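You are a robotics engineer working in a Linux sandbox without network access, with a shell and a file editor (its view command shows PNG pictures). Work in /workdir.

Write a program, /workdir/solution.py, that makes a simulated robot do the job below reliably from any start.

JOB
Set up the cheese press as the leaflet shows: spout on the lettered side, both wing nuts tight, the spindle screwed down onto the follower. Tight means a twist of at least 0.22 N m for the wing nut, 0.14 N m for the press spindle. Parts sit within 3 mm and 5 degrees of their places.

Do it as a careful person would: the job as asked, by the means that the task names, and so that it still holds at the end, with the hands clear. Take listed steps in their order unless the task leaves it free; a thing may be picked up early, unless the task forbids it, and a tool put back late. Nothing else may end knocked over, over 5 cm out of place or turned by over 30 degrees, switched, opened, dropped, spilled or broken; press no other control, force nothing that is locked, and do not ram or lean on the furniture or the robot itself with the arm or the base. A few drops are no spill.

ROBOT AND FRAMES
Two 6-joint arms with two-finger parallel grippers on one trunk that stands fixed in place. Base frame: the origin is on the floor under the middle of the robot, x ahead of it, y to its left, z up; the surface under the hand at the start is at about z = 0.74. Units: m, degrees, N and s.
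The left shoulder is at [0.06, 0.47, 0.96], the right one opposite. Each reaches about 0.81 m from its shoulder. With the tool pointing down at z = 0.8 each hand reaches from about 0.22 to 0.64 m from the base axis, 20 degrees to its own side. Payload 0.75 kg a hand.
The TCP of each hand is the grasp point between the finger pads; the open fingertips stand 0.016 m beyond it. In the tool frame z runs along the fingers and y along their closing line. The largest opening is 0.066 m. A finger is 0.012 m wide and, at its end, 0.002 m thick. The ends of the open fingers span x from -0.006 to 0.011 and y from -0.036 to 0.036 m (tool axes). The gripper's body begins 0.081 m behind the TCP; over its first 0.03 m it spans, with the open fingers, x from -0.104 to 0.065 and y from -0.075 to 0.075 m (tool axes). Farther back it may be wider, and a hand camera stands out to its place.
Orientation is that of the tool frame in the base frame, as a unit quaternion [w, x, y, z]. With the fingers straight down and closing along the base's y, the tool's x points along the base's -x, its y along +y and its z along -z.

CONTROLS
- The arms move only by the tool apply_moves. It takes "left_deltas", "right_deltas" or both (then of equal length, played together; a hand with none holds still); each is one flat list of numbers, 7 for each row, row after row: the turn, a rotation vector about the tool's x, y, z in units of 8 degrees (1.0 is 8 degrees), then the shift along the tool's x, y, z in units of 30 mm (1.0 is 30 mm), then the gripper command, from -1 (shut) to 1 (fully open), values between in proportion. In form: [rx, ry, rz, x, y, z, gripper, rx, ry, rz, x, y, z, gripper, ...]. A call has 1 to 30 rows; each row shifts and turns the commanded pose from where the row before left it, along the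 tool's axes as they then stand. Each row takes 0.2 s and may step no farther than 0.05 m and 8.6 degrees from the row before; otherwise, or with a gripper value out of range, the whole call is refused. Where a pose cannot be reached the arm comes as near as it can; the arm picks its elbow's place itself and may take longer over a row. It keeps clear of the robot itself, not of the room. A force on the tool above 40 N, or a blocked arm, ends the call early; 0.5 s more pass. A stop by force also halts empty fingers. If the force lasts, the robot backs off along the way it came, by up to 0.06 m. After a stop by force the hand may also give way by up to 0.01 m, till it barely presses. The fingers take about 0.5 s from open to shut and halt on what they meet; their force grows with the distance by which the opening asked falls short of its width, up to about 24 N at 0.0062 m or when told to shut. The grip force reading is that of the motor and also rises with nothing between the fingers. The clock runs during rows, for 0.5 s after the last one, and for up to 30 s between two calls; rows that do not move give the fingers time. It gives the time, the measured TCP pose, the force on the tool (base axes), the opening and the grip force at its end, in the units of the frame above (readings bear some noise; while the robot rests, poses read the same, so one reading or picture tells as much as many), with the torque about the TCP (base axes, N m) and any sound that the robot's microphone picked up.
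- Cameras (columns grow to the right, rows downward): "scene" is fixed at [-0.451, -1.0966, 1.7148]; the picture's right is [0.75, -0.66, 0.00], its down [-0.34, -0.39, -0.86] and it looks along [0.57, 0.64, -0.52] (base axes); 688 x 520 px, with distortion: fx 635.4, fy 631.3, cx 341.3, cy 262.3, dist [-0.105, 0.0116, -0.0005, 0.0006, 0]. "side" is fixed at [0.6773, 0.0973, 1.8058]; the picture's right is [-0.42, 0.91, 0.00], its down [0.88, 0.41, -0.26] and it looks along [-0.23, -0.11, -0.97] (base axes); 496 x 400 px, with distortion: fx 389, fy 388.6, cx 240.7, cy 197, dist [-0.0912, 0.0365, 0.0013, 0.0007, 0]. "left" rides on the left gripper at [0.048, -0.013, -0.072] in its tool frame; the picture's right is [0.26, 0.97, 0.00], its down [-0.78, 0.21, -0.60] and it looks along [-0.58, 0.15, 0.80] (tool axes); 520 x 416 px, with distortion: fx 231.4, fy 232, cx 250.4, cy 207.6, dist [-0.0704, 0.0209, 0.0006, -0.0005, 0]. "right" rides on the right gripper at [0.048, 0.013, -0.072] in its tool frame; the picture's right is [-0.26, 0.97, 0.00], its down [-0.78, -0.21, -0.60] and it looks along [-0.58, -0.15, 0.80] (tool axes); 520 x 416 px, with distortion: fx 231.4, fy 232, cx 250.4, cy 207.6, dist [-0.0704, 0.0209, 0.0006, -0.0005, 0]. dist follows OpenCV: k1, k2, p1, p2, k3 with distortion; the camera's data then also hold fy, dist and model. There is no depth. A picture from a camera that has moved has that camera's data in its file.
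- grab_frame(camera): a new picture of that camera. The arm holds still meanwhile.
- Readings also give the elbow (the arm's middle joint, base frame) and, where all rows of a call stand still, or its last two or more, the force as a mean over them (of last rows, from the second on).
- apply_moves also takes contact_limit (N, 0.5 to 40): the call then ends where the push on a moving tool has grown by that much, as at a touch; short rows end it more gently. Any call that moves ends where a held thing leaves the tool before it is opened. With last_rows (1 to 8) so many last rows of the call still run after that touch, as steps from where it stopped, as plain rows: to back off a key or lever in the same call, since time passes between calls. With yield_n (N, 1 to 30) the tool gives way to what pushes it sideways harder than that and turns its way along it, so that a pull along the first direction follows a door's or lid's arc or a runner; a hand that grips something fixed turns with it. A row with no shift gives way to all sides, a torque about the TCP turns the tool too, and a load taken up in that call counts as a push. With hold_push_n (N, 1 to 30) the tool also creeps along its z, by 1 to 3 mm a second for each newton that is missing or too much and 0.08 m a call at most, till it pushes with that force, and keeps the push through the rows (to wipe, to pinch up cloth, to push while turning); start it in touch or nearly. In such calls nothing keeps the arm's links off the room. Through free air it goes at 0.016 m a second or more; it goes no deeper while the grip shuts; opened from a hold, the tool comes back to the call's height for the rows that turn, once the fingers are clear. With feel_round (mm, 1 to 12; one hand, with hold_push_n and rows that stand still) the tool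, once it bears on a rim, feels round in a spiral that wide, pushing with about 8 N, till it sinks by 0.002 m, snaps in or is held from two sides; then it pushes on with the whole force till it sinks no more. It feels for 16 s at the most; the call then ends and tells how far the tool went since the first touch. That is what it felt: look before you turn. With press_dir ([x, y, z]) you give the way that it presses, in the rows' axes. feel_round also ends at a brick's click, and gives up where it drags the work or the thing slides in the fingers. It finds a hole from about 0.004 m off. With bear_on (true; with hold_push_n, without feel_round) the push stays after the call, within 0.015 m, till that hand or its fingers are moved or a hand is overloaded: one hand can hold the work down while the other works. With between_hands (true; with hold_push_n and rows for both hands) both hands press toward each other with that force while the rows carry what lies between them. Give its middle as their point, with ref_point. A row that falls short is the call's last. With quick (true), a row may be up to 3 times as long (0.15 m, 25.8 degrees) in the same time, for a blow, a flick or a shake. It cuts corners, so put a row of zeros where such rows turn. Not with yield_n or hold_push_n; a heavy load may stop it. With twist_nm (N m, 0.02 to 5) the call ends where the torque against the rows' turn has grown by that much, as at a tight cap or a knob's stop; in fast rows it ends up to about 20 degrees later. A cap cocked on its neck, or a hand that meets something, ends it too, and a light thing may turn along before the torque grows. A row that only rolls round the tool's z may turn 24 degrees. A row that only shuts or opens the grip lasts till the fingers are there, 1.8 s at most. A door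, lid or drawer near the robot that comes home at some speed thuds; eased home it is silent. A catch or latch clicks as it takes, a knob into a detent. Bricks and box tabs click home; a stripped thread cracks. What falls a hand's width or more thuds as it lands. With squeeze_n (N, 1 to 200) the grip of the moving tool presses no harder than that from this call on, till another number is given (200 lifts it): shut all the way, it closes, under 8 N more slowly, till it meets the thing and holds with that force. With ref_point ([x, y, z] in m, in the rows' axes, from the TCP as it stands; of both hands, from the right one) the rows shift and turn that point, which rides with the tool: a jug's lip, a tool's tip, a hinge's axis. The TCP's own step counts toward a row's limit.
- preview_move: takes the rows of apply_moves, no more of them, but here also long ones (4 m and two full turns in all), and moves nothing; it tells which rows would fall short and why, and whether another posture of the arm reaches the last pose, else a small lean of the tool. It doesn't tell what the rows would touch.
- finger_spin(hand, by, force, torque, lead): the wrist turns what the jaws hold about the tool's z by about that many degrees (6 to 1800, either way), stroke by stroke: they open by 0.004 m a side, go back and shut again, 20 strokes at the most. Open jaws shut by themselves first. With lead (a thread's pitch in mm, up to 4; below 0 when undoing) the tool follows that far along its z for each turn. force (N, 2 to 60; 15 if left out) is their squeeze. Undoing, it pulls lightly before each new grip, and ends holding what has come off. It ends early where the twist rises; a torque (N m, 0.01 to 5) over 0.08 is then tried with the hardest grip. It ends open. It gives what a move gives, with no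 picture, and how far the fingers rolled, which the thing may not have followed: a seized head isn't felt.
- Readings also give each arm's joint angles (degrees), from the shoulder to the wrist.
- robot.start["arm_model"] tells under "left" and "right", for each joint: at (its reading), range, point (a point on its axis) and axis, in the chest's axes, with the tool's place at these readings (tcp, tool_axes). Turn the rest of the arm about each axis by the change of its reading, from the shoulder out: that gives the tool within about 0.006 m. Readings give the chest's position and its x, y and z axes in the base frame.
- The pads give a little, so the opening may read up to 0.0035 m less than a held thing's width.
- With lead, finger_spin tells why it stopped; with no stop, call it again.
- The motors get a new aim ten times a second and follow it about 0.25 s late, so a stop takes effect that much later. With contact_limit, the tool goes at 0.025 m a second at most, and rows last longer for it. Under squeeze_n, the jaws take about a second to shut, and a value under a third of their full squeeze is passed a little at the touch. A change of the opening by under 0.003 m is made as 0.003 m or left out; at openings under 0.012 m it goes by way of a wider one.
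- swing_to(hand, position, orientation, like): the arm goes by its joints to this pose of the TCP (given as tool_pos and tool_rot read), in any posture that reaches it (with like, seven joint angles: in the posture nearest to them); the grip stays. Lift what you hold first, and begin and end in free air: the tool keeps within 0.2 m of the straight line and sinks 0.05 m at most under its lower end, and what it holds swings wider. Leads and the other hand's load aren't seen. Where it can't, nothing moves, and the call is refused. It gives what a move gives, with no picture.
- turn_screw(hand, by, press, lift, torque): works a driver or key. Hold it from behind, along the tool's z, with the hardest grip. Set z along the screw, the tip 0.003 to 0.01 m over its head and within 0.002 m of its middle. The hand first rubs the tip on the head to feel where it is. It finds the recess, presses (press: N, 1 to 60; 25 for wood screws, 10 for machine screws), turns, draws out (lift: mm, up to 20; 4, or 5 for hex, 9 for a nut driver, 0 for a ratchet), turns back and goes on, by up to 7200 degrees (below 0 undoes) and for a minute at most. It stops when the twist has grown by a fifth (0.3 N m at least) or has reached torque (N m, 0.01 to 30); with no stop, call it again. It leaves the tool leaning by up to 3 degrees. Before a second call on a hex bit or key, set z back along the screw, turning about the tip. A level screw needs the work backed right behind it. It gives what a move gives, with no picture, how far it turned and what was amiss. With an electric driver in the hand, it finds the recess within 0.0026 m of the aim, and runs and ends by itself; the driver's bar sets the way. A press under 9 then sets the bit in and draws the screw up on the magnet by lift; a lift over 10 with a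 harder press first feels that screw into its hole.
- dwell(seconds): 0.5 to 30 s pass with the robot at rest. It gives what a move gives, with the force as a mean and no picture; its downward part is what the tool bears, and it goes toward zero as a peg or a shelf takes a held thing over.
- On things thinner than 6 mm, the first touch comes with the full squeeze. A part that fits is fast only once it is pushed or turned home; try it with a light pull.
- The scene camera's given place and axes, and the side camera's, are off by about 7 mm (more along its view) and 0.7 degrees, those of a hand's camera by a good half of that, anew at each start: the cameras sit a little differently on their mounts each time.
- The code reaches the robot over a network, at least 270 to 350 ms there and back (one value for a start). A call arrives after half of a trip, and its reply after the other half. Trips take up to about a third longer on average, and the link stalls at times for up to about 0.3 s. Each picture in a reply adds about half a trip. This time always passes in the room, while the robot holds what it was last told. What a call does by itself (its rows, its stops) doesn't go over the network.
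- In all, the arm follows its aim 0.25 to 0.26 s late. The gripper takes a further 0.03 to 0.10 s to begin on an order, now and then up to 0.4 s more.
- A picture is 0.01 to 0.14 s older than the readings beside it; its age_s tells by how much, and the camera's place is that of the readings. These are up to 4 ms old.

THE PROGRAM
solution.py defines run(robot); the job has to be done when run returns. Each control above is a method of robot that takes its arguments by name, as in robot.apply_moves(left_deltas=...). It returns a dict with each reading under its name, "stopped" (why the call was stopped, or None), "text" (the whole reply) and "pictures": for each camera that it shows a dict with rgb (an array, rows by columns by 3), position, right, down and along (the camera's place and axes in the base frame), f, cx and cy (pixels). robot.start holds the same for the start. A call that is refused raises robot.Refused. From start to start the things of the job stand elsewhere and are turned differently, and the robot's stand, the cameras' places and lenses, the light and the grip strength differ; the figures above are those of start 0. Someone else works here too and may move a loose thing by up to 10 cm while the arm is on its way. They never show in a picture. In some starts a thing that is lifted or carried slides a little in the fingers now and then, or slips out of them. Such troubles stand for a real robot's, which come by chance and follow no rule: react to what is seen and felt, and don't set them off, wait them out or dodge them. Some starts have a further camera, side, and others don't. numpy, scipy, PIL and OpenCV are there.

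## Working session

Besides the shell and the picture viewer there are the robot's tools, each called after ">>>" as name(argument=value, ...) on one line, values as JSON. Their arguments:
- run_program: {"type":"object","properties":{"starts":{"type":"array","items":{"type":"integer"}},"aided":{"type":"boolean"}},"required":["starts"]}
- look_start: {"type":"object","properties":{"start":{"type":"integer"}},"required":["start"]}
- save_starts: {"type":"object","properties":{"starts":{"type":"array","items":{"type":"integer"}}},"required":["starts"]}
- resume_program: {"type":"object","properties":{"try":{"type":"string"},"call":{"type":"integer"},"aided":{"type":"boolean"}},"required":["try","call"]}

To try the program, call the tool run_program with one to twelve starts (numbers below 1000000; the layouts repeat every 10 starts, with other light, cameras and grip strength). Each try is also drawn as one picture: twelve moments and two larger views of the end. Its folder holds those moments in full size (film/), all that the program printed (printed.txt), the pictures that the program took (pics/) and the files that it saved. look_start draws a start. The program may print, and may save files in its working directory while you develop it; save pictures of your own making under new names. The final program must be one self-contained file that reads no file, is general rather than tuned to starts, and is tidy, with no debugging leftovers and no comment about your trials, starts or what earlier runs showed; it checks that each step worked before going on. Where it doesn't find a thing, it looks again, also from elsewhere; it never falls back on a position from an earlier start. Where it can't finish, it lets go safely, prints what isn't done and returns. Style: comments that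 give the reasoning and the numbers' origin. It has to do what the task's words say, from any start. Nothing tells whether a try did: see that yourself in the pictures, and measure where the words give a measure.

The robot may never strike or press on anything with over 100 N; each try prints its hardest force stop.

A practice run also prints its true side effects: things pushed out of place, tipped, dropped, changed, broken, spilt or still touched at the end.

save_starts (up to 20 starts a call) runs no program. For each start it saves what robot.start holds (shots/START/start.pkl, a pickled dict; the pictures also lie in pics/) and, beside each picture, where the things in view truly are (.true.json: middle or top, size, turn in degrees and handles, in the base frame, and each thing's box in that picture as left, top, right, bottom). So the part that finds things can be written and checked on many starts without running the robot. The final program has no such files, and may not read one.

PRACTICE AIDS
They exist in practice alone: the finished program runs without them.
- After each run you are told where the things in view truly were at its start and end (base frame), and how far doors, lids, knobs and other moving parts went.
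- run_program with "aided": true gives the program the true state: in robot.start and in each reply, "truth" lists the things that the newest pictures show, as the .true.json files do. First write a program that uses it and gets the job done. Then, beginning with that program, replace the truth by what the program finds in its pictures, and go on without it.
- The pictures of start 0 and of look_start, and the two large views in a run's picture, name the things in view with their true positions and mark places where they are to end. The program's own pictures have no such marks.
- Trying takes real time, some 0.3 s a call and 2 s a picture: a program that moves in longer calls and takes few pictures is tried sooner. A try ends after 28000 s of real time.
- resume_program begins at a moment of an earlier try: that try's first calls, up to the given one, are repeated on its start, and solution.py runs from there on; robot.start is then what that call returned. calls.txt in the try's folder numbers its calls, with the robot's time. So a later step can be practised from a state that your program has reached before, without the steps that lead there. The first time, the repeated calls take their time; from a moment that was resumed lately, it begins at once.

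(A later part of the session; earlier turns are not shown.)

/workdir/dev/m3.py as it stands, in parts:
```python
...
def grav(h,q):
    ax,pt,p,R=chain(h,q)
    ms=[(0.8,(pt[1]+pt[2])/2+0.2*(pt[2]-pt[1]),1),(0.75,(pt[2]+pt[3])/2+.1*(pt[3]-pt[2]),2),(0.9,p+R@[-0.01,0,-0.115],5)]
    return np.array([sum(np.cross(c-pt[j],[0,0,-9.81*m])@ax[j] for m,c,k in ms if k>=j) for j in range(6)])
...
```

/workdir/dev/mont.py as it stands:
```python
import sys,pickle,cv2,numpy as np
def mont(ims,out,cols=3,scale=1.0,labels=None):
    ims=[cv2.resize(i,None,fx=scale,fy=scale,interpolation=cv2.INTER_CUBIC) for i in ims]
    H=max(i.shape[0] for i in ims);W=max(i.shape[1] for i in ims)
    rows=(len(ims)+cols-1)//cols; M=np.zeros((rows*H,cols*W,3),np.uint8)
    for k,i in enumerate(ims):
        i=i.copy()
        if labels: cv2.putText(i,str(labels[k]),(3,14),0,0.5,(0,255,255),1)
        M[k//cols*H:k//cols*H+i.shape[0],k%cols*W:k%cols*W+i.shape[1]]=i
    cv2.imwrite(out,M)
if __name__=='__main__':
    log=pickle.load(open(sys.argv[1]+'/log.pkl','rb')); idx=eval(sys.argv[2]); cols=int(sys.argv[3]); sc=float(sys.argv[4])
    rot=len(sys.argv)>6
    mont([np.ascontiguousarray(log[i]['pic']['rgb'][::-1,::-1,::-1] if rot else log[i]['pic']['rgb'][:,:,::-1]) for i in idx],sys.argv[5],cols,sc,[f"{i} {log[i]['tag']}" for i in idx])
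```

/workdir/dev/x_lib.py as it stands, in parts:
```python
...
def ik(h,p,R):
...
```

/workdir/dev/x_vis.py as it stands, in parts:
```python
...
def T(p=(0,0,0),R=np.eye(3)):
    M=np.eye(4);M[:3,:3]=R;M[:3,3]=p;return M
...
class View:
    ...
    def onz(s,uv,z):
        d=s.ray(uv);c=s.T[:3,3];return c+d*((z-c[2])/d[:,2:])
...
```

```bash
cd /workdir/dev; cat m3.py; echo ------; cat m4.py | head -60; echo -----; cat x2.py | head -70
```

```text
from x_vis import *
from scipy.optimize import least_squares
out=pickle.load(open('cal.pkl','rb'))
J=[0,1,3,4,5,6]
def chain(h,q):
    s=SG[h]; R=Rz(s*q[0]); ax=[np.array([0,0,s]),R[:,1]]; pt=[SH[h],SH[h]]; R=R@Ry(q[1]); p=SH[h]+R@[.06,0,.3]; ax.append(R[:,1]);pt.append(p)
    R=R@Ry(q[3]); p=p+R@[0,0,L2]; ax.append(s*R[:,2]);pt.append(p); R=R@Rz(s*q[4]); ax.append(R[:,1]);pt.append(p); R=R@Ry(q[5]); ax.append(s*R[:,2]);pt.append(p); R=R@Rz(s*q[6])
    return np.array(ax),np.array(pt),p+R@[0,0,L3],R
def grav(h,q):
    ax,pt,p,R=chain(h,q)
    ms=[(0.8,(pt[1]+pt[2])/2+0.2*(pt[2]-pt[1]),1),(0.75,(pt[2]+pt[3])/2+.1*(pt[3]-pt[2]),2),(0.9,p+R@[-0.01,0,-0.115],5)]
    return np.array([sum(np.cross(c-pt[j],[0,0,-9.81*m])@ax[j] for m,c,k in ms if k>=j) for j in range(6)])
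for key,data in out.items():
    h=key[1]; data=[d for d in data if d[3][8]>0.85]; bp=np.array([.55,0,.78])
    Q=[np.array(d[0][h+'_joint angles']) for d in data]; G=[grav(h,q) for q in Q]
    FT=[]
    for d,q in zip(data,Q):
        ax,pt,p,R=chain(h,q); F=np.array(d[0][h+'_wrist_force']);M=np.array(d[0][h+'_ft_torque']); FT.append(np.array([(np.cross(p-pt[j],F)+M)@ax[j] for j in range(6)]))
    def res(x,mode):
        r=[]
        for d,q,g,ft in zip(data,Q,G,FT):
            dq=np.zeros(7);dq[J]=x[:6]
            if 'g' in mode: dq[J]+=x[15:21]*g
            if 's' in mode: dq[J]+=x[21:27]*np.tanh(g/0.05)
            if 'f' in mode: dq[J]+=x[27:33]*ft
            if 'l' in mode: dq[J]+=x[33:39]*(q[J]-np.array([40,30,60,0,60,0]))/60
            p0,R0=fk(h,q);p1,R1=fk(h,q+dq)
            C=T([x[12]/1e3,x[13]/1e3,0],Rz(x[14]*0))@T(p1,R1)@inv(T(p0,R0))@d[1]@T(x[6:9]/1000,rotv(np.radians(x[9:12])))
            C=T(bp)@T(R=Rz(x[14]))@T(-bp)@C
            r+=list((app(inv(C),bp)-app(inv(d[2]),bp))*1000/1.0)+list(Rot.from_matrix(C[:3,:3].T@d[2][:3,:3]).as_rotvec(degrees=True)/0.2)
        return np.r_[r,x[:6]/4,x[6:9]/4,x[9:12]/0.5,x[12:15]/0.4,x[15:]/3]
    for mode in ['','g','s','gs','gsf','gsfl']:
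        o=least_squares(res,np.zeros(39),args=(mode,)); r=o.fun[:6*len(data)].reshape(-1,6); x=o.x
        print(key,mode,'rms',(r.std(0)*[1,1,1,.2,.2,.2]).round(2))
        if mode in('','gsfl','gs'): print('   off',x[:6].round(2),'cam',x[6:12].round(2),x[12:15].round(1),*([] if not mode else ['\n   g',x[15:21].round(2),'s',x[21:27].round(2)]),*([] if len(mode)<3 else ['f',x[27:33].round(2),'l',x[33:].round(2)]))
    print(np.mean(G,0),np.std(G,0))
------
from x_vis import *
from mont import mont
V=[];G=[];TT=[];rel={'left':[],'right':[]}
def add(pic,read,h,nom=None):
    v=View(pic); Tt=T(read[h+'_tool_pos'],q2R(np.array(read[h+'_tool_rot'])))
    if nom is None: rel[h].append(inv(Tt)@v.T)
    V.append(v);G.append((h,read[h+'_finger_gap']))
for i in range(20):
    s=pickle.load(open(f'../shots/{i}/start.pkl','rb'))
    for h in ['left','right']: add(s['pictures'][h],s,h)
NOM={h:T(np.mean([r[:3,3] for r in rel[h]],0),Rot.from_matrix([r[:3,:3] for r in rel[h]]).mean().as_matrix()) for h in rel}
print(NOM['left'].round(5),NOM['right'].round(5),sep='\n')
for run in ['005_start0','005_start16']:
    for l in pickle.load(open(f'../runs/{run}/log.pkl','rb')):
        if l['tag']=='gap' and 0.02<l['read'][l['cam']+'_finger_gap']<0.06: add(l['pic'],l['read'],l['cam'],1)
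for v,(h,g) in zip(V,G): v.T=NOM[h].copy(); v.T0=v.T.copy()
def fing(x,g):
    m=Model()
    for s in(-1,1):
        A,B,C,D=[np.array([p[0],s*(g/2+p[1]),p[2]]) for p in (x[0:3],x[3:6],[x[6],x[7],-.045],[x[8],x[9],-.02])]
        m.line(A,B,6);m.line(B,C,16);m.line(A,D,12)
    return m
x0=np.array([.005,.0015,.016,-.002,0,.016,-.022,.001,.012,.012])
if 1:
    v=V[1];print(v.project(fing(x0,.066).P[[0,5,6,21,22,33,34,39,40,55,56,67]]))
mont([draw(V[i],[(fing(x0,G[i][1]),np.eye(4))],1) for i in (0,1,2,3,41,42)],'../v/a.png',3)
for v,(h,g) in zip(V,G):
    ok,P,uv,n=visible(v,fing(x0,g),np.eye(4)); S=score_map(v,uv[ok],n[ok],22); y,x=np.unravel_index(S.argmax(),S.shape); v.T=v.T@T(-np.array([x-22,y-22,0])/231*.09); del v.maps
def build(x):
    c={}
    def f(i):
        g=G[i][1]
        if g not in c: c[g]=[(fing(x,g),np.eye(4))]
        return c[g]
    return f
x,s,st=solve(V,build,x0,[.005]*10,reaches=(14,14,10,10,8,6,4,3,2,2),camsig=(.0025,.005))
print(x*1000,s[:10]*1000,[a[1] for a in st])
d=np.array([v.T[:3,3]-v.T0[:3,3] for v in V])*1000; print(d[:40].mean(0),d[:40].std(0)); print(d[40:].round(1)); print([(inv(v.T0)@v.T)[:3,3].round(4) for v in V[40::3]])
mont([draw(V[i],[(fing(x,G[i][1]),np.eye(4))],2) for i in (0,1,2,3,41,42)],'../v/a.png',3,0.6)
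-----
def run(robot):
    b=Bot(robot); rng=np.random.default_rng(0); D=[]
    b.swing('left',[0.35,0.35,1.05],DOWN)
    h='right'
    for p0,R0 in [([0.35,-0.3,0.98],DOWN),([0.42,-0.12,0.97],tool(40,0,90)),([0.5,-0.45,0.9],tool(0,40,0))]:
        p=np.array(p0);R=R0; b.swing(h,p,R); D.append((p,R,b.r,'swing'))
        b.r=robot.dwell(seconds=3); D.append((p,R,b.r,'dwell'))
        seq=[]
        for ax in range(3):
            e=np.eye(3)[ax]
            seq+=[e*0.02,-e*0.002,-e*.002,-e*.003,-e*.003,-e*.005,-e*.005,-e*.02,e*.02]
        for d in seq:
            b.r=robot.apply_moves(**{h+'_deltas':b.rows(p,R,p+d,R,1.)}); p=p+d; D.append((p,R,b.r,'m'))
        b.r=robot.dwell(seconds=3); D.append((p,R,b.r,'dwell'))
        for k in range(14):
            p1=np.array(p0)+rng.uniform(-.025,.025,3); R1=R0@Rot.from_rotvec(rng.uniform(-5,5,3),degrees=True).as_matrix()
            b.r=robot.apply_moves(**{h+'_deltas':b.rows(p,R,p1,R1,1.)}); p,R=p1,R1; D.append((p,R,b.r,'r'))
    for p,R,r,t in D:
        q=ik(h,p,R); pm=np.array(r[h+'_tool_pos'])
        print(t,(p*1000).round(0),((pm-p)*1000).round(1),(np.array(r[h+'_joint angles'])-q)[[0,1,3,4,5,6]].round(2),r[h+'_wrist_force'])
    pickle.dump([(p,R,{k:v for k,v in r.items() if k not in('pictures','truth')},t) for p,R,r,t in D],open('D.pkl','wb'))
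    # drag the base by its rod
    b.swing(h,[0.4,-0.2,1.0],tool(40,30,0))
    R=tool(38,35,0); t=np.array([0.543,-0.093,0.81])
    b.move(h,t-R[:,2]*0.12,R); b.grab(h); b.move(h,t,R); b.grab(h); b.grip(h,-1); b.grab(h)
    for k in range(4):
        p,R=b.pose(h); b.move(h,p+[-0.02,0,0],R,step=0.005); r=b.grab(h); print([t for t in r['truth'] if 'base' in t['name']])
    b.grip(h,1); b.grab('scene'); b.save()
```

```bash
cd /workdir/dev; cat > /tmp/p.py <<'E'
import sys; sys.path.insert(0,'/workdir/dev')
from x_vis import *
log=pickle.load(open('/workdir/runs/006_start16/log.pkl','rb'))
s=1.2
for i,top,bot in((13,[(230,234),(405,222)],[(20,222),(385,193)]),(14,[(1060-624,150),(1240-624,38)],[(880-624,228),(1180-624,28)])):
    v=View(log[i]['pic']); print(v.T[:3,3])
    print('bot',v.onz(np.array(bot)/s,0.74))
    for z in(.76,.78,.8): print(z,v.onz(np.array(top)/s,z)[:,:2].ravel())
v=View(pickle.load(open('/workdir/shots/0/start.pkl','rb'))['pictures']['scene'])
print(v.onz([(417,478)],.74),[v.onz([(417,456)],z) for z in(.76,.78,.8)])
print(v.onz([(672,343),(315,176)],.74))
D=pickle.load(open('/workdir/runs/004_start0/D.pkl','rb')); print(type(D),len(D)); print(D[0])
E
python3 /tmp/p.py; head -c 1500 /workdir/runs/004_start0/calls.txt; tail -c 1500 /workdir/runs/004_start0/printed.txt
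```

```text
[ 0.2951 -0.2227  1.0355]
bot [[ 0.151   0.1658  0.74  ]
 [ 0.1533 -0.3036  0.74  ]]
0.76 [ 0.1232 -0.1193  0.125  -0.3245]
0.78 [ 0.1357 -0.1268  0.1374 -0.3171]
0.8 [ 0.1482 -0.1343  0.1497 -0.3097]
[ 0.2728 -0.1142  1.0357]
bot [[ 0.1529  0.0426  0.74  ]
 [ 0.163  -0.3019  0.74  ]]
0.76 [ 0.1299 -0.1747  0.1354 -0.3275]
0.78 [ 0.1402 -0.1703  0.1453 -0.312 ]
0.8 [ 0.1506 -0.1659  0.1553 -0.2966]
[[ 0.1957 -0.5869  0.74  ]] [array([[ 0.2223, -0.5604,  0.76  ]]), array([[ 0.2082, -0.5716,  0.78  ]]), array([[ 0.1941, -0.5829,  0.8   ]])]
[[ 0.9792 -0.7374  0.74  ]
 [ 0.9745  0.6592  0.74  ]]
<class 'list'> 132
(array([ 0.35, -0.3 ,  0.98]), array([[-1.,  0.,  0.],
       [ 0.,  1.,  0.],
       [ 0.,  0., -1.]]), {'stopped': None, 'text': 't: 3.2\nleft_tool_pos: [0.3503, 0.349, 1.0435]\nleft_tool_rot: [-0.009, 0.0, 1.0, 0.005]\nleft_wrist_force: [5.1, -1.7, 1.0]\nleft_ft_torque: [0.08, 0.15, 0.01]\nleft_finger_gap: 0.0659\nleft_finger_force: 0.0\nleft_joint angles: [22.7, -7.5, 0.0, 101.8, -0.1, 87.1, 22.7]\nleft_elbow: [0.078, 0.462, 1.265]\nright_tool_pos: [0.3493, -0.2989, 0.9722]\nright_tool_rot: [-0.013, 0.0, 1.0, -0.006]\nright_wrist_force: [5.0, 4.2, 0.0]\nright_ft_torque: [-0.04, 0.21, -0.03]\nright_finger_gap: 0.0659\nright_finger_force: 0.1\nright_joint angles: [30.5, -0.8, 0.0, 108.1, 0.2, 74.4, 30.5]\nright_elbow: [0.1069, -0.4419, 1.2611]\nchest position: [0.0, -0.0001, 0.9599]\nchest axes: [[1.0, 0.0, 0.0], [0.0, 1.0, 0.0], [0.0, 0.0, 1.0]]', 't': 3.2, 'left_tool_pos': [0.3503, 0.349, 1.0435], 'left_tool_rot': [-0.009, 0.0, 1.0, 0.005], 'left_wrist_force': [5.1, -1.7, 1.0], 'left_ft_torque': [0.08, 0.15, 0.01], 'left_finger_gap': 0.0659, 'left_finger_force': 0.0, 'left_joint angles': [22.7, -7.5, 0.0, 101.8, -0.1, 87.1, 22.7], 'left_elbow': [0.078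, 0.462, 1.265], 'right_tool_pos': [0.3493, -0.2989, 0.9722], 'right_tool_rot': [-0.013, 0.0, 1.0, -0.006], 'right_wrist_force': [5.0, 4.2, 0.0], 'right_ft_torque': [-0.04, 0.21, -0.03], 'right_finger_gap': 0.0659, 'right_finger_force': 0.1, 'right_joint angles': [30.5, -0.8, 0.0, 108.1, 0.2, 74.4, 30.5], 'right_elbow': [0.1069, -0.4419, 1.2611], 'chest position': [0.0, -0.0001, 0.9599], 'chest axes': [[1.0, 0.0, 0.0], [0.0, 1.0, 0.0], [0.0, 0.0, 1.0]]}, 'swing')
1 1.7 s swing_to
2 3.2 s swing_to
3 7.0 s dwell
4 8.0 s apply_moves
5 9.0 s apply_moves
6 10.0 s apply_moves
7 11.1 s apply_moves
8 12.1 s apply_moves
9 13.1 s apply_moves
10 14.1 s apply_moves
11 15.1 s apply_moves
12 16.1 s apply_moves
13 17.2 s apply_moves
14 18.2 s apply_moves
15 19.2 s apply_moves
16 20.2 s apply_moves
17 21.2 s apply_moves
18 22.2 s apply_moves
19 23.3 s apply_moves
20 24.3 s apply_moves
21 25.3 s apply_moves
22 26.3 s apply_moves
23 27.3 s apply_moves
24 28.4 s apply_moves
25 29.4 s apply_moves
26 30.4 s apply_moves
27 31.4 s apply_moves
28 32.4 s apply_moves
29 33.4 s apply_moves
30 34.4 s apply_moves
31 38.2 s dwell
32 39.3 s apply_moves
33 40.5 s apply_moves
34 41.7 s apply_moves
35 42.9 s apply_moves
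36 44.1 s apply_moves
37 45.3 s apply_moves
38 46.5 s apply_moves
39 47.8 s apply_moves
40 49.0 s apply_moves
41 50.2 s apply_moves
42 51.2 s apply_moves
43 52.4 s apply_moves
44 53.5 s apply_moves
45 54.7 s apply_moves
46 56.5 s swing_to
47 60.3 s dwell
48 61.4 s apply_moves
49 62.4 s apply_moves
50 63.5 s apply_moves
51 64.5 s apply_moves
52 65.5 s apply_moves
53 66.5 s apply_moves
54 67.5 s apply_moves
55 68.6 s apply_moves
56 69.6 s apply_moves
57 70.6 s apply_moves
58 71.6 s apply_moves
59 72.6 s apply_moves
60 73.7 s apply_moves
61 74.7 s apply_moves
62 75.7 s apply_moves
63 76.7 s apply_moves
64 77.7 s apply_moves
65 78.7 s apply_moves
66 79.8 s apply_moves
67 80.8 s apply_moves
68 81.8 s apply_moves
69 82.8 s apply_moves
70 83.8 s apply_moves
7 -0.0924  0.8213] F [12.3, 7.4, 4.6] T [-0.11, 0.29, 0.01] gap 0.005 24.0 q [38.3, 41.3, 0.0, 82.1, -2.4, 19.9, 3.7] None
PIC 3 right 
[{'name': 'cheese press base', 'centre': [0.545, -0.002, 0.843], 'size': [0.24, 0.16, 0.206], 'yaw': -96.0, 'tilt': 0, 'foot_top_z': [0.74, 0.946]}]
move err [ 4.  -5.  -0.4] [0.4 0.2 0.4] right 176.7 p [ 0.5271 -0.0974  0.8209] F [12.8, 6.4, 4.3] T [-0.04, 0.16, 0.06] gap 0.0055 23.8 q [39.1, 38.9, 0.0, 86.8, -5.6, 17.8, 7.6] None
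PIC 4 right 
[{'name': 'cheese press base', 'centre': [0.537, -0.008, 0.843], 'size': [0.24, 0.16, 0.206], 'yaw': -101.0, 'tilt': 0, 'foot_top_z': [0.74, 0.946]}]
move err [ 3.1 -4.1 -0.3] [0.2 0.2 0.5] right 178.9 p [ 0.5102 -0.1015  0.8206] F [12.4, 3.4, 5.1] T [-0.07, 0.22, -0.03] gap 0.0059 24.2 q [40.2, 36.6, 0.0, 91.4, -9.8, 15.8, 13.2] None
PIC 5 right 
[{'name': 'cheese press base', 'centre': [0.528, -0.013, 0.843], 'size': [0.24, 0.16, 0.206], 'yaw': -105.0, 'tilt': 0, 'foot_top_z': [0.74, 0.946]}]
move err [ 0.7 -2.3 -0.3] [ 0.1  0.  -0. ] right 181.2 p [ 0.4909 -0.1038  0.8203] F [11.8, 4.9, 2.2] T [-0.11, 0.06, -0.04] gap 0.0061 23.6 q [41.6, 34.2, 0.0, 95.9, -14.7, 14.0, 19.2] None
PIC 6 right 
[{'name': 'cheese press base', 'centre': [0.517, -0.018, 0.843], 'size': [0.24, 0.16, 0.206], 'yaw': -110.0, 'tilt': 0, 'foot_top_z': [0.74, 0.946]}]
grip right 183.1 p [ 0.4697 -0.0883  0.8165] F [-0.4, 0.6, 0.8] T [0.04, -0.13, 0.08] gap 0.0659 0.1 q [44.3, 34.1, 0.0, 96.9, -15.1, 14.1, 19.8] None
PIC 7 scene 
```

```bash
cd /workdir/dev; python3 m3.py 2>&1 | grep -A2 -E "gs rms" | head -24; cat > /tmp/p.py <<'E'
import sys; sys.path.insert(0,'/workdir/dev')
from x_vis import *
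exec(open('/workdir/dev/m3.py').read().split("for key,data")[0].split("J=[0,1")[1].join(["J=[0,1",""]))
D=pickle.load(open('/workdir/runs/004_start0/D.pkl','rb'))
h='right';prev=None
for k,(p,R,r,t) in enumerate(D):
    qc=ik(h,p,R); q=np.array(r[h+'_joint angles'])
    if prev is not None and (k<44 or t!='m'): print(k,t,'dq',(q-prev)[J].round(1),'lag',(q-qc)[J].round(2),'g',grav(h,q)[[1,2,3,4]].round(1),r[h+'_wrist_force'])
    prev=q
    if k>90: break
E
python3 /tmp/p.py | cut -c1-170
```

```text
('005_start0', 'right') gs rms [0.57 0.76 1.17 0.32 0.27 0.15]
   off [ 0.58  0.48 -0.14 -2.35  1.63 -3.81] cam [-1.06 -2.13  1.46 -0.09  0.14  0.06] [ 0.4  0.4 -0.2] 
   g [-0.   -0.01 -0.06  0.2   0.67 -0.01] s [ 0.    0.27 -0.08  0.04 -0.21  0.11]
--
('005_start0', 'left') gs rms [0.65 0.63 0.83 0.26 0.24 0.14]
   off [-0.84  1.02 -0.73  0.45  2.69 -0.46] cam [ 0.32  0.13 -5.44  0.54 -0.04 -0.03] [ 1.  -0.9 -0.4] 
   g [ 0.   -0.07  0.06 -0.16  0.   -0.79] s [-0.    0.57 -0.41  0.02  0.02  0.14]
--
('005_start16', 'right') gs rms [0.38 0.44 0.79 0.23 0.18 0.11]
   off [ 0.89 -0.27  0.61 -1.85 -1.2   1.74] cam [ 0.13  1.41 -0.58  0.18 -0.42 -0.26] [-0.1 -0.1  0.1] 
   g [-0.    0.03 -0.13  0.82  0.59 -0.16] s [-0.   -0.15  0.34  0.05 -0.16  0.08]
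--
('005_start16', 'left') gs rms [0.3  0.44 0.61 0.23 0.16 0.1 ]
   off [ 0.48 -0.15  0.34 -0.97 -0.97  0.17] cam [-2.81 -4.36  1.02  0.17 -0.14 -0.09] [-0.4  0.3  0.6] 
   g [ 0.    0.02 -0.1   0.45  0.32 -0.01] s [ 0.   -0.08  0.19  0.06 -0.13  0.07]
1 dwell dq [ 0.  -0.2  0.2  0.  -0.1 -0.1] lag [0.12 1.34 0.   0.2  0.26 0.02] g [5.  3.8 0.  0.1] [5.1, 3.8, 0.5]
2 m dq [-1.8  1.9 -2.8  0.   0.2 -1.7] lag [-0.04  0.09  0.96  0.2  -0.15 -0.04] g [5.3 3.9 0.  0.1] [-4.1, -2.9, -1.7]
3 m dq [ 0.   0.1 -0.1  0.   0.1  0. ] lag [-0.2   0.5   0.48  0.2   0.02 -0.2 ] g [5.3 3.9 0.  0.1] [-2.5, -0.8, -1.1]
4 m dq [ 0.1  0.   0.  -0.1  0.   0. ] lag [-0.25  0.82  0.09  0.1   0.09 -0.35] g [5.3 3.9 0.  0.1] [1.4, -0.1, -0.1]
5 m dq [ 0.2 -0.1  0.3  0.   0.   0.2] lag [-0.29  1.19 -0.18  0.1   0.19 -0.39] g [5.3 3.9 0.  0.1] [5.5, 1.8, -0.3]
6 m dq [ 0.2 -0.1  0.6  0.   0.   0.2] lag [-0.34  1.57 -0.15  0.1   0.28 -0.44] g [5.2 3.9 0.  0.1] [6.3, 4.1, 0.2]
7 m dq [ 0.5 -0.9  1.1  0.  -0.2  0.5] lag [-0.25  1.45  0.02  0.1   0.23 -0.35] g [5.1 3.8 0.  0.1] [6.7, 3.8, 0.4]
8 m dq [ 0.6 -0.6  0.7  0.  -0.1  0.5] lag [-0.08  1.64 -0.2   0.1   0.26 -0.28] g [5.1 3.8 0.  0.1] [6.0, 2.5, 1.1]
9 m dq [ 1.8 -3.2  3.5  0.  -0.5  1.8] lag [-0.1   1.55 -0.24  0.1   0.19 -0.3 ] g [4.7 3.8 0.  0.1] [4.5, 3.7, 0.4]
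10 m dq [-1.6  1.9 -2.7  0.   0.1 -1.4] lag [ 0.12  0.34  0.6   0.1  -0.14  0.12] g [4.9 3.9 0.  0.1] [-3.5, -2.0, -1.0]
11 m dq [ 2.5  1.9 -2.4  0.   0.6  2.3] lag [-0.23  0.33  0.46  0.1   0.11 -0.43] g [5.2 3.9 0.  0.1] [-3.8, -2.4, -1.5]
12 m dq [ 0.   0.  -0.1  0.   0.   0.1] lag [ 0.05  0.52  0.12  0.1   0.15 -0.05] g [5.2 3.9 0.  0.1] [-0.3, -0.4, -0.6]
13 m dq [-0.1  0.   0.   0.   0.1  0. ] lag [ 0.22  0.72 -0.11  0.1   0.29  0.22] g [5.2 3.9 0.  0.1] [0.8, 0.1, 0.9]
14 m dq [-0.4  0.   0.2  0.   0.  -0.5] lag [ 0.25  1.01 -0.26  0.1   0.35  0.15] g [5.2 3.9 0.  0.1] [2.7, 2.5, 1.0]
15 m dq [-0.6  0.   0.4  0.  -0.1 -0.5] lag [ 0.07  1.3  -0.2   0.1   0.3   0.07] g [5.1 3.9 0.  0.1] [5.2, 3.1, 0.9]
16 m dq [-0.8 -0.2  0.7  0.  -0.2 -0.7] lag [-0.01  1.57 -0.06  0.1   0.18  0.09] g [5.1 3.8 0.  0.1] [5.1, 4.5, 0.6]
17 m dq [-0.7 -0.3  0.5  0.  -0.1 -0.9] lag [ 0.02  1.74 -0.1   0.1   0.16 -0.08] g [5.1 3.8 0.  0.1] [6.1, 3.2, 2.1]
18 m dq [-3.1 -2.   2.2  0.  -0.4 -2.9] lag [-0.05  1.49  0.08  0.1   0.02  0.05] g [4.8 3.8 0.  0.1] [4.5, 2.4, 0.7]
19 m dq [ 3.   0.4 -1.2  0.   0.   2.7] lag [-0.08  0.14  0.9   0.1  -0.24 -0.28] g [4.9 3.9 0.  0.1] [-4.2, -2.2, -1.5]
20 m dq [ 0.   0.  -3.   0.   3.7  0. ] lag [-0.08  1.05  0.78  0.1  -0.33 -0.28] g [5.  3.9 0.  0.1] [-1.6, -1.1, -2.7]
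21 m dq [ 0.   0.  -0.1  0.   0.1  0. ] lag [-0.08  0.97  0.39  0.1   0.14 -0.28] g [5.  3.9 0.  0.1] [-0.8, 0.8, -0.7]
22 m dq [ 0.   0.   0.   0.  -0.3  0. ] lag [-0.08  0.89  0.09  0.1   0.22 -0.28] g [5.  3.9 0.  0.1] [0.7, -0.1, 0.9]
23 m dq [ 0.   0.   0.   0.  -0.4  0. ] lag [-0.08  0.76 -0.35  0.1   0.39 -0.28] g [5.  3.9 0.  0.1] [1.7, 0.8, 2.0]
24 m dq [ 0.   0.   0.6  0.  -0.6  0. ] lag [-0.08  0.62 -0.19  0.1   0.36 -0.28] g [5.  3.9 0.  0.1] [2.0, 0.6, 2.8]
25 m dq [ 0.   0.   0.8  0.  -1.1  0. ] lag [-0.08  0.39 -0.1   0.1   0.21 -0.28] g [5.  3.9 0.  0.1] [0.6, 0.3, 2.4]
26 m dq [ 0.   0.2  0.9  0.  -1.   0. ] lag [-0.08  0.34  0.1   0.1   0.16 -0.28] g [5.  3.9 0.  0.1] [0.2, -0.2, 2.7]
27 m dq [ 0.   1.4  2.2  0.  -3.7  0. ] lag [-0.08  0.58 -0.34  0.1   0.27 -0.28] g [5.  3.8 0.  0.1] [0.3, -0.1, 2.6]
28 m dq [ 0.  -0.1 -1.7  0.   3.2  0. ] lag [-0.08  1.64  0.6   0.1  -0.34 -0.28] g [5.  3.8 0.  0.1] [1.3, 0.4, -3.1]
29 dwell dq [ 0.  -0.1 -0.2  0.   0.2  0. ] lag [-0.08  1.54  0.4   0.1  -0.14 -0.28] g [5.  3.8 0.  0.1] [2.0, 1.8, -2.2]
30 r dq [-5.4  0.5  2.   5.5 -3.2 -2.9] lag [ 0.2   0.27 -0.33 -0.48  0.43  0.46] g [ 5.1  3.8 -0.   0.1] [-0.2, -0.4, 3.0]
31 r dq [ 7.8  3.2 -8.  -7.4  9.3  1.1] lag [-0.11  0.32  0.61  0.39 -0.26  0.  ] g [5.5 3.8 0.1 0. ] [-4.9, -2.7, -1.7]
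32 r dq [-9.7 -2.   1.2  5.8 -1.1 -5.7] lag [ 0.1   1.62 -0.37 -0.5   0.34  0.26] g [ 5.3  3.9 -0.   0. ] [6.1, 2.9, 1.5]
33 r dq [ 4.7 -2.6  9.9  0.4 -9.7  4.9] lag [-0.46  1.36 -0.19 -0.01  0.4  -0.55] g [ 4.8  3.7 -0.   0.1] [5.4, 2.5, 0.4]
34 r dq [  2.8   1.3 -11.5  -7.1  13.4   4.9] lag [-0.38  0.02  0.99  0.44 -0.62 -0.46] g [5.2 3.9 0.1 0. ] [-3.9, -3.6, -1.2]
35 r dq [-0.5  1.1  6.1  0.4 -9.8 -3.4] lag [ 0.16  0.21 -0.21 -0.39  0.6   0.46] g [5.2 3.8 0.1 0.1] [-1.2, 0.0, 2.3]
36 r dq [ 2.3 -1.  -4.2  3.6  5.1  1.2] lag [-0.01  1.33  0.98 -0.32 -0.39  0.  ] g [5.2 3.9 0.  0.1] [1.3, 0.9, -3.7]
37 r dq [-0.7 -0.4  4.9 -5.9 -4.9  3.7] lag [-0.    1.51 -0.26  0.38  0.32 -0.41] g [5.  3.8 0.1 0.1] [4.8, 3.4, -0.1]
38 r dq [ 0.4 -1.4 -1.4  8.5  5.4 -7. ] lag [-0.21  1.27  0.91 -0.32 -0.18  0.01] g [ 4.9  3.9 -0.   0. ] [0.8, 0.2, -4.0]
39 r dq [-1.1 -2.3  4.9 -7.5 -6.   0.4] lag [ 0.05  1.29 -0.09  0.49  0.31 -0.29] g [4.6 3.8 0.1 0.1] [4.6, 4.4, 0.3]
40 r dq [-1.1  0.3  1.9  1.5 -3.8  4.4] lag [ 0.24 -0.05  0.08 -0.26  0.28 -0.24] g [4.6 3.8 0.1 0.1] [-1.0, 0.1, 3.9]
41 r dq [ 2.7  1.5 -3.4  5.9  2.5  3.7] lag [-0.07  0.27  0.73 -0.4  -0.26 -0.14] g [4.8 3.8 0.  0.1] [-3.6, -2.1, -1.0]
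42 r dq [ 0.4  2.5 -4.3 -2.2  3.4  1.7] lag [-0.23  0.16  0.94  0.25 -0.45 -0.62] g [5.1 3.9 0.  0.1] [-4.0, -2.7, -2.0]
43 r dq [-4.5  0.6 -3.5 -1.3  2.5 -5.7] lag [ 0.23 -0.1   1.04  0.13 -0.38  0.41] g [5.3 3.9 0.  0.1] [-4.4, -2.2, -2.0]
44 swing dq [ 15.9  29.9 -38.7  -0.3   8.9  62.7] lag [ 0.11  0.21  1.08  0.   -0.39 -0.09] g [ 8.4  3.9  0.1 -0. ] [-5.5, -6.1, -2.7]
45 dwell dq [ 0.   0.1 -0.2  0.   0.   0.1] lag [ 0.11  0.31  0.88  0.   -0.39  0.01] g [ 8.4  3.9  0.1 -0. ] [-5.8, -4.9, -1.9]
73 dwell dq [ 0.   0.  -0.4  0.   0.3  0. ] lag [ 0.01  0.61  0.78  0.1  -0.29 -0.19] g [ 8.4  3.9  0.1 -0. ] [-3.5, -4.6, -0.9]
74 r dq [  2.6   5.2 -11.2  -2.8  10.4   4.5] lag [ 0.06  0.2   1.    0.54 -0.51 -0.28] g [ 8.8  3.9  0.1 -0.1] [-5.9, -7.5, -2.0]
75 r dq [-4.3  5.6 -3.3  7.4 -3.3 -1.2] lag [ 0.01 -0.19  1.71 -0.4  -0.24  0.08] g [ 9.2  3.9  0.  -0.1] [-7.3, -7.6, -1.0]
76 r dq [ 5.3 -4.9  2.5 -4.4  3.2 -2. ] lag [ 0.36  2.46 -0.66  0.16  0.27  0.53] g [ 8.8  3.9  0.1 -0.1] [9.0, 10.0, 0.5]
77 r dq [-2.9  1.2  0.9 -0.6 -6.3  3.5] lag [ 0.    0.66 -0.42  0.22  0.41 -0.41] g [ 9.   3.9  0.1 -0. ] [0.2, 1.0, 2.4]
78 r dq [  1.2 -11.3  18.3   2.  -10.9  -7.5] lag [-0.16  2.05 -0.33 -0.21  0.33  0.18] g [8.  4.  0.1 0. ] [7.1, 7.4, 0.1]
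79 r dq [-4.4  2.5 -8.7  1.5  5.6 -4. ] lag [-0.2   0.4   0.72 -0.24 -0.2  -0.09] g [8.3 4.  0.  0. ] [-6.5, -4.5, -2.2]
80 r dq [ 3.8  0.1 -0.3 -5.1  5.1  5.2] lag [ 0.01  0.47  0.95  0.46 -0.72 -0.4 ] g [ 8.3  3.9  0.1 -0. ] [-3.6, -2.5, -1.5]
81 r dq [-4.6  1.4  4.6  2.7 -8.9 -1.2] lag [-0.34  0.57 -0.33 -0.02  0.5  -0.36] g [8.4 4.  0.1 0. ] [0.2, 0.5, 2.4]
82 r dq [ 0.9  2.4 -4.9  2.1  3.8  1.4] lag [-0.22  0.32  0.8  -0.25 -0.21 -0.33] g [ 8.6  4.   0.1 -0. ] [-6.4, -5.6, -1.0]
83 r dq [-1.4  1.4 -4.8  0.4  5.4 -5.4] lag [-0.15  0.31  0.93 -0.16 -0.36  0.3 ] g [ 8.7  4.   0.  -0. ] [-7.0, -6.3, -2.8]
84 r dq [ 6.1  1.9  0.6 -3.4 -0.6 11.9] lag [ 0.15  0.11  0.33  0.29  0.04 -0.46] g [ 8.8  3.9  0.1 -0.1] [-0.3, -0.9, 1.7]
85 r dq [ 0.  -7.2 14.3 -1.7 -7.  -0.3] lag [-0.    1.88 -0.25  0.26  0.46  0.05] g [ 8.1  3.8  0.1 -0.1] [7.8, 7.1, -0.4]
86 r dq [-5.1 -0.2 -6.5  0.5  0.7 -8. ] lag [-0.03  1.63  0.8  -0.02 -0.15  0.08] g [8.3 4.  0.1 0. ] [-0.3, -1.5, -1.7]
87 r dq [ 5.7  4.5 -8.8 -0.8  5.9  9.4] lag [-0.01  0.53  0.59  0.47 -0.1  -0.45] g [ 8.6  4.   0.1 -0. ] [-6.2, -5.5, -2.9]
88 swing dq [-43.4 -26.5  69.3 -12.7 -80.2 -82.8] lag [ 0.03  1.39  0.04  1.16  0.29 -1.11] g [5.5 3.4 0.  0.5] [7.0, -0.2, -2.4]
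89 dwell dq [ 0.   0.   0.1  0.  -0.1 -0.2] lag [ 0.03  1.39  0.14  1.16  0.19 -1.31] g [5.5 3.4 0.  0.5] [3.9, -0.7, -2.2]
```

```bash
cd /workdir/dev
cat > /tmp/p.py <<'E'
import sys; sys.path.insert(0,'/workdir/dev')
from x_vis import *
from mont import mont
ims=[];L=[]
for i in range(20):
    s=pickle.load(open(f'/workdir/shots/{i}/start.pkl','rb'))
    ims.append(np.ascontiguousarray(s['pictures']['right' if i%2==0 or i<10 else 'left']['rgb'][:330,:,::-1]));L.append(i)
mont(ims,'/workdir/v/a.png',4,0.8,L)
E
python3 /tmp/p.py
```

```text
(no output)
```

View /workdir/v/a.png

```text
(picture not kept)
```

```bash
cd /workdir/dev; python3 mont.py ../runs/006_start16 "[0,1,2,5,6,7,9,10,12]" 3 1.0 ../v/b.png
```

```text
(no output)
```

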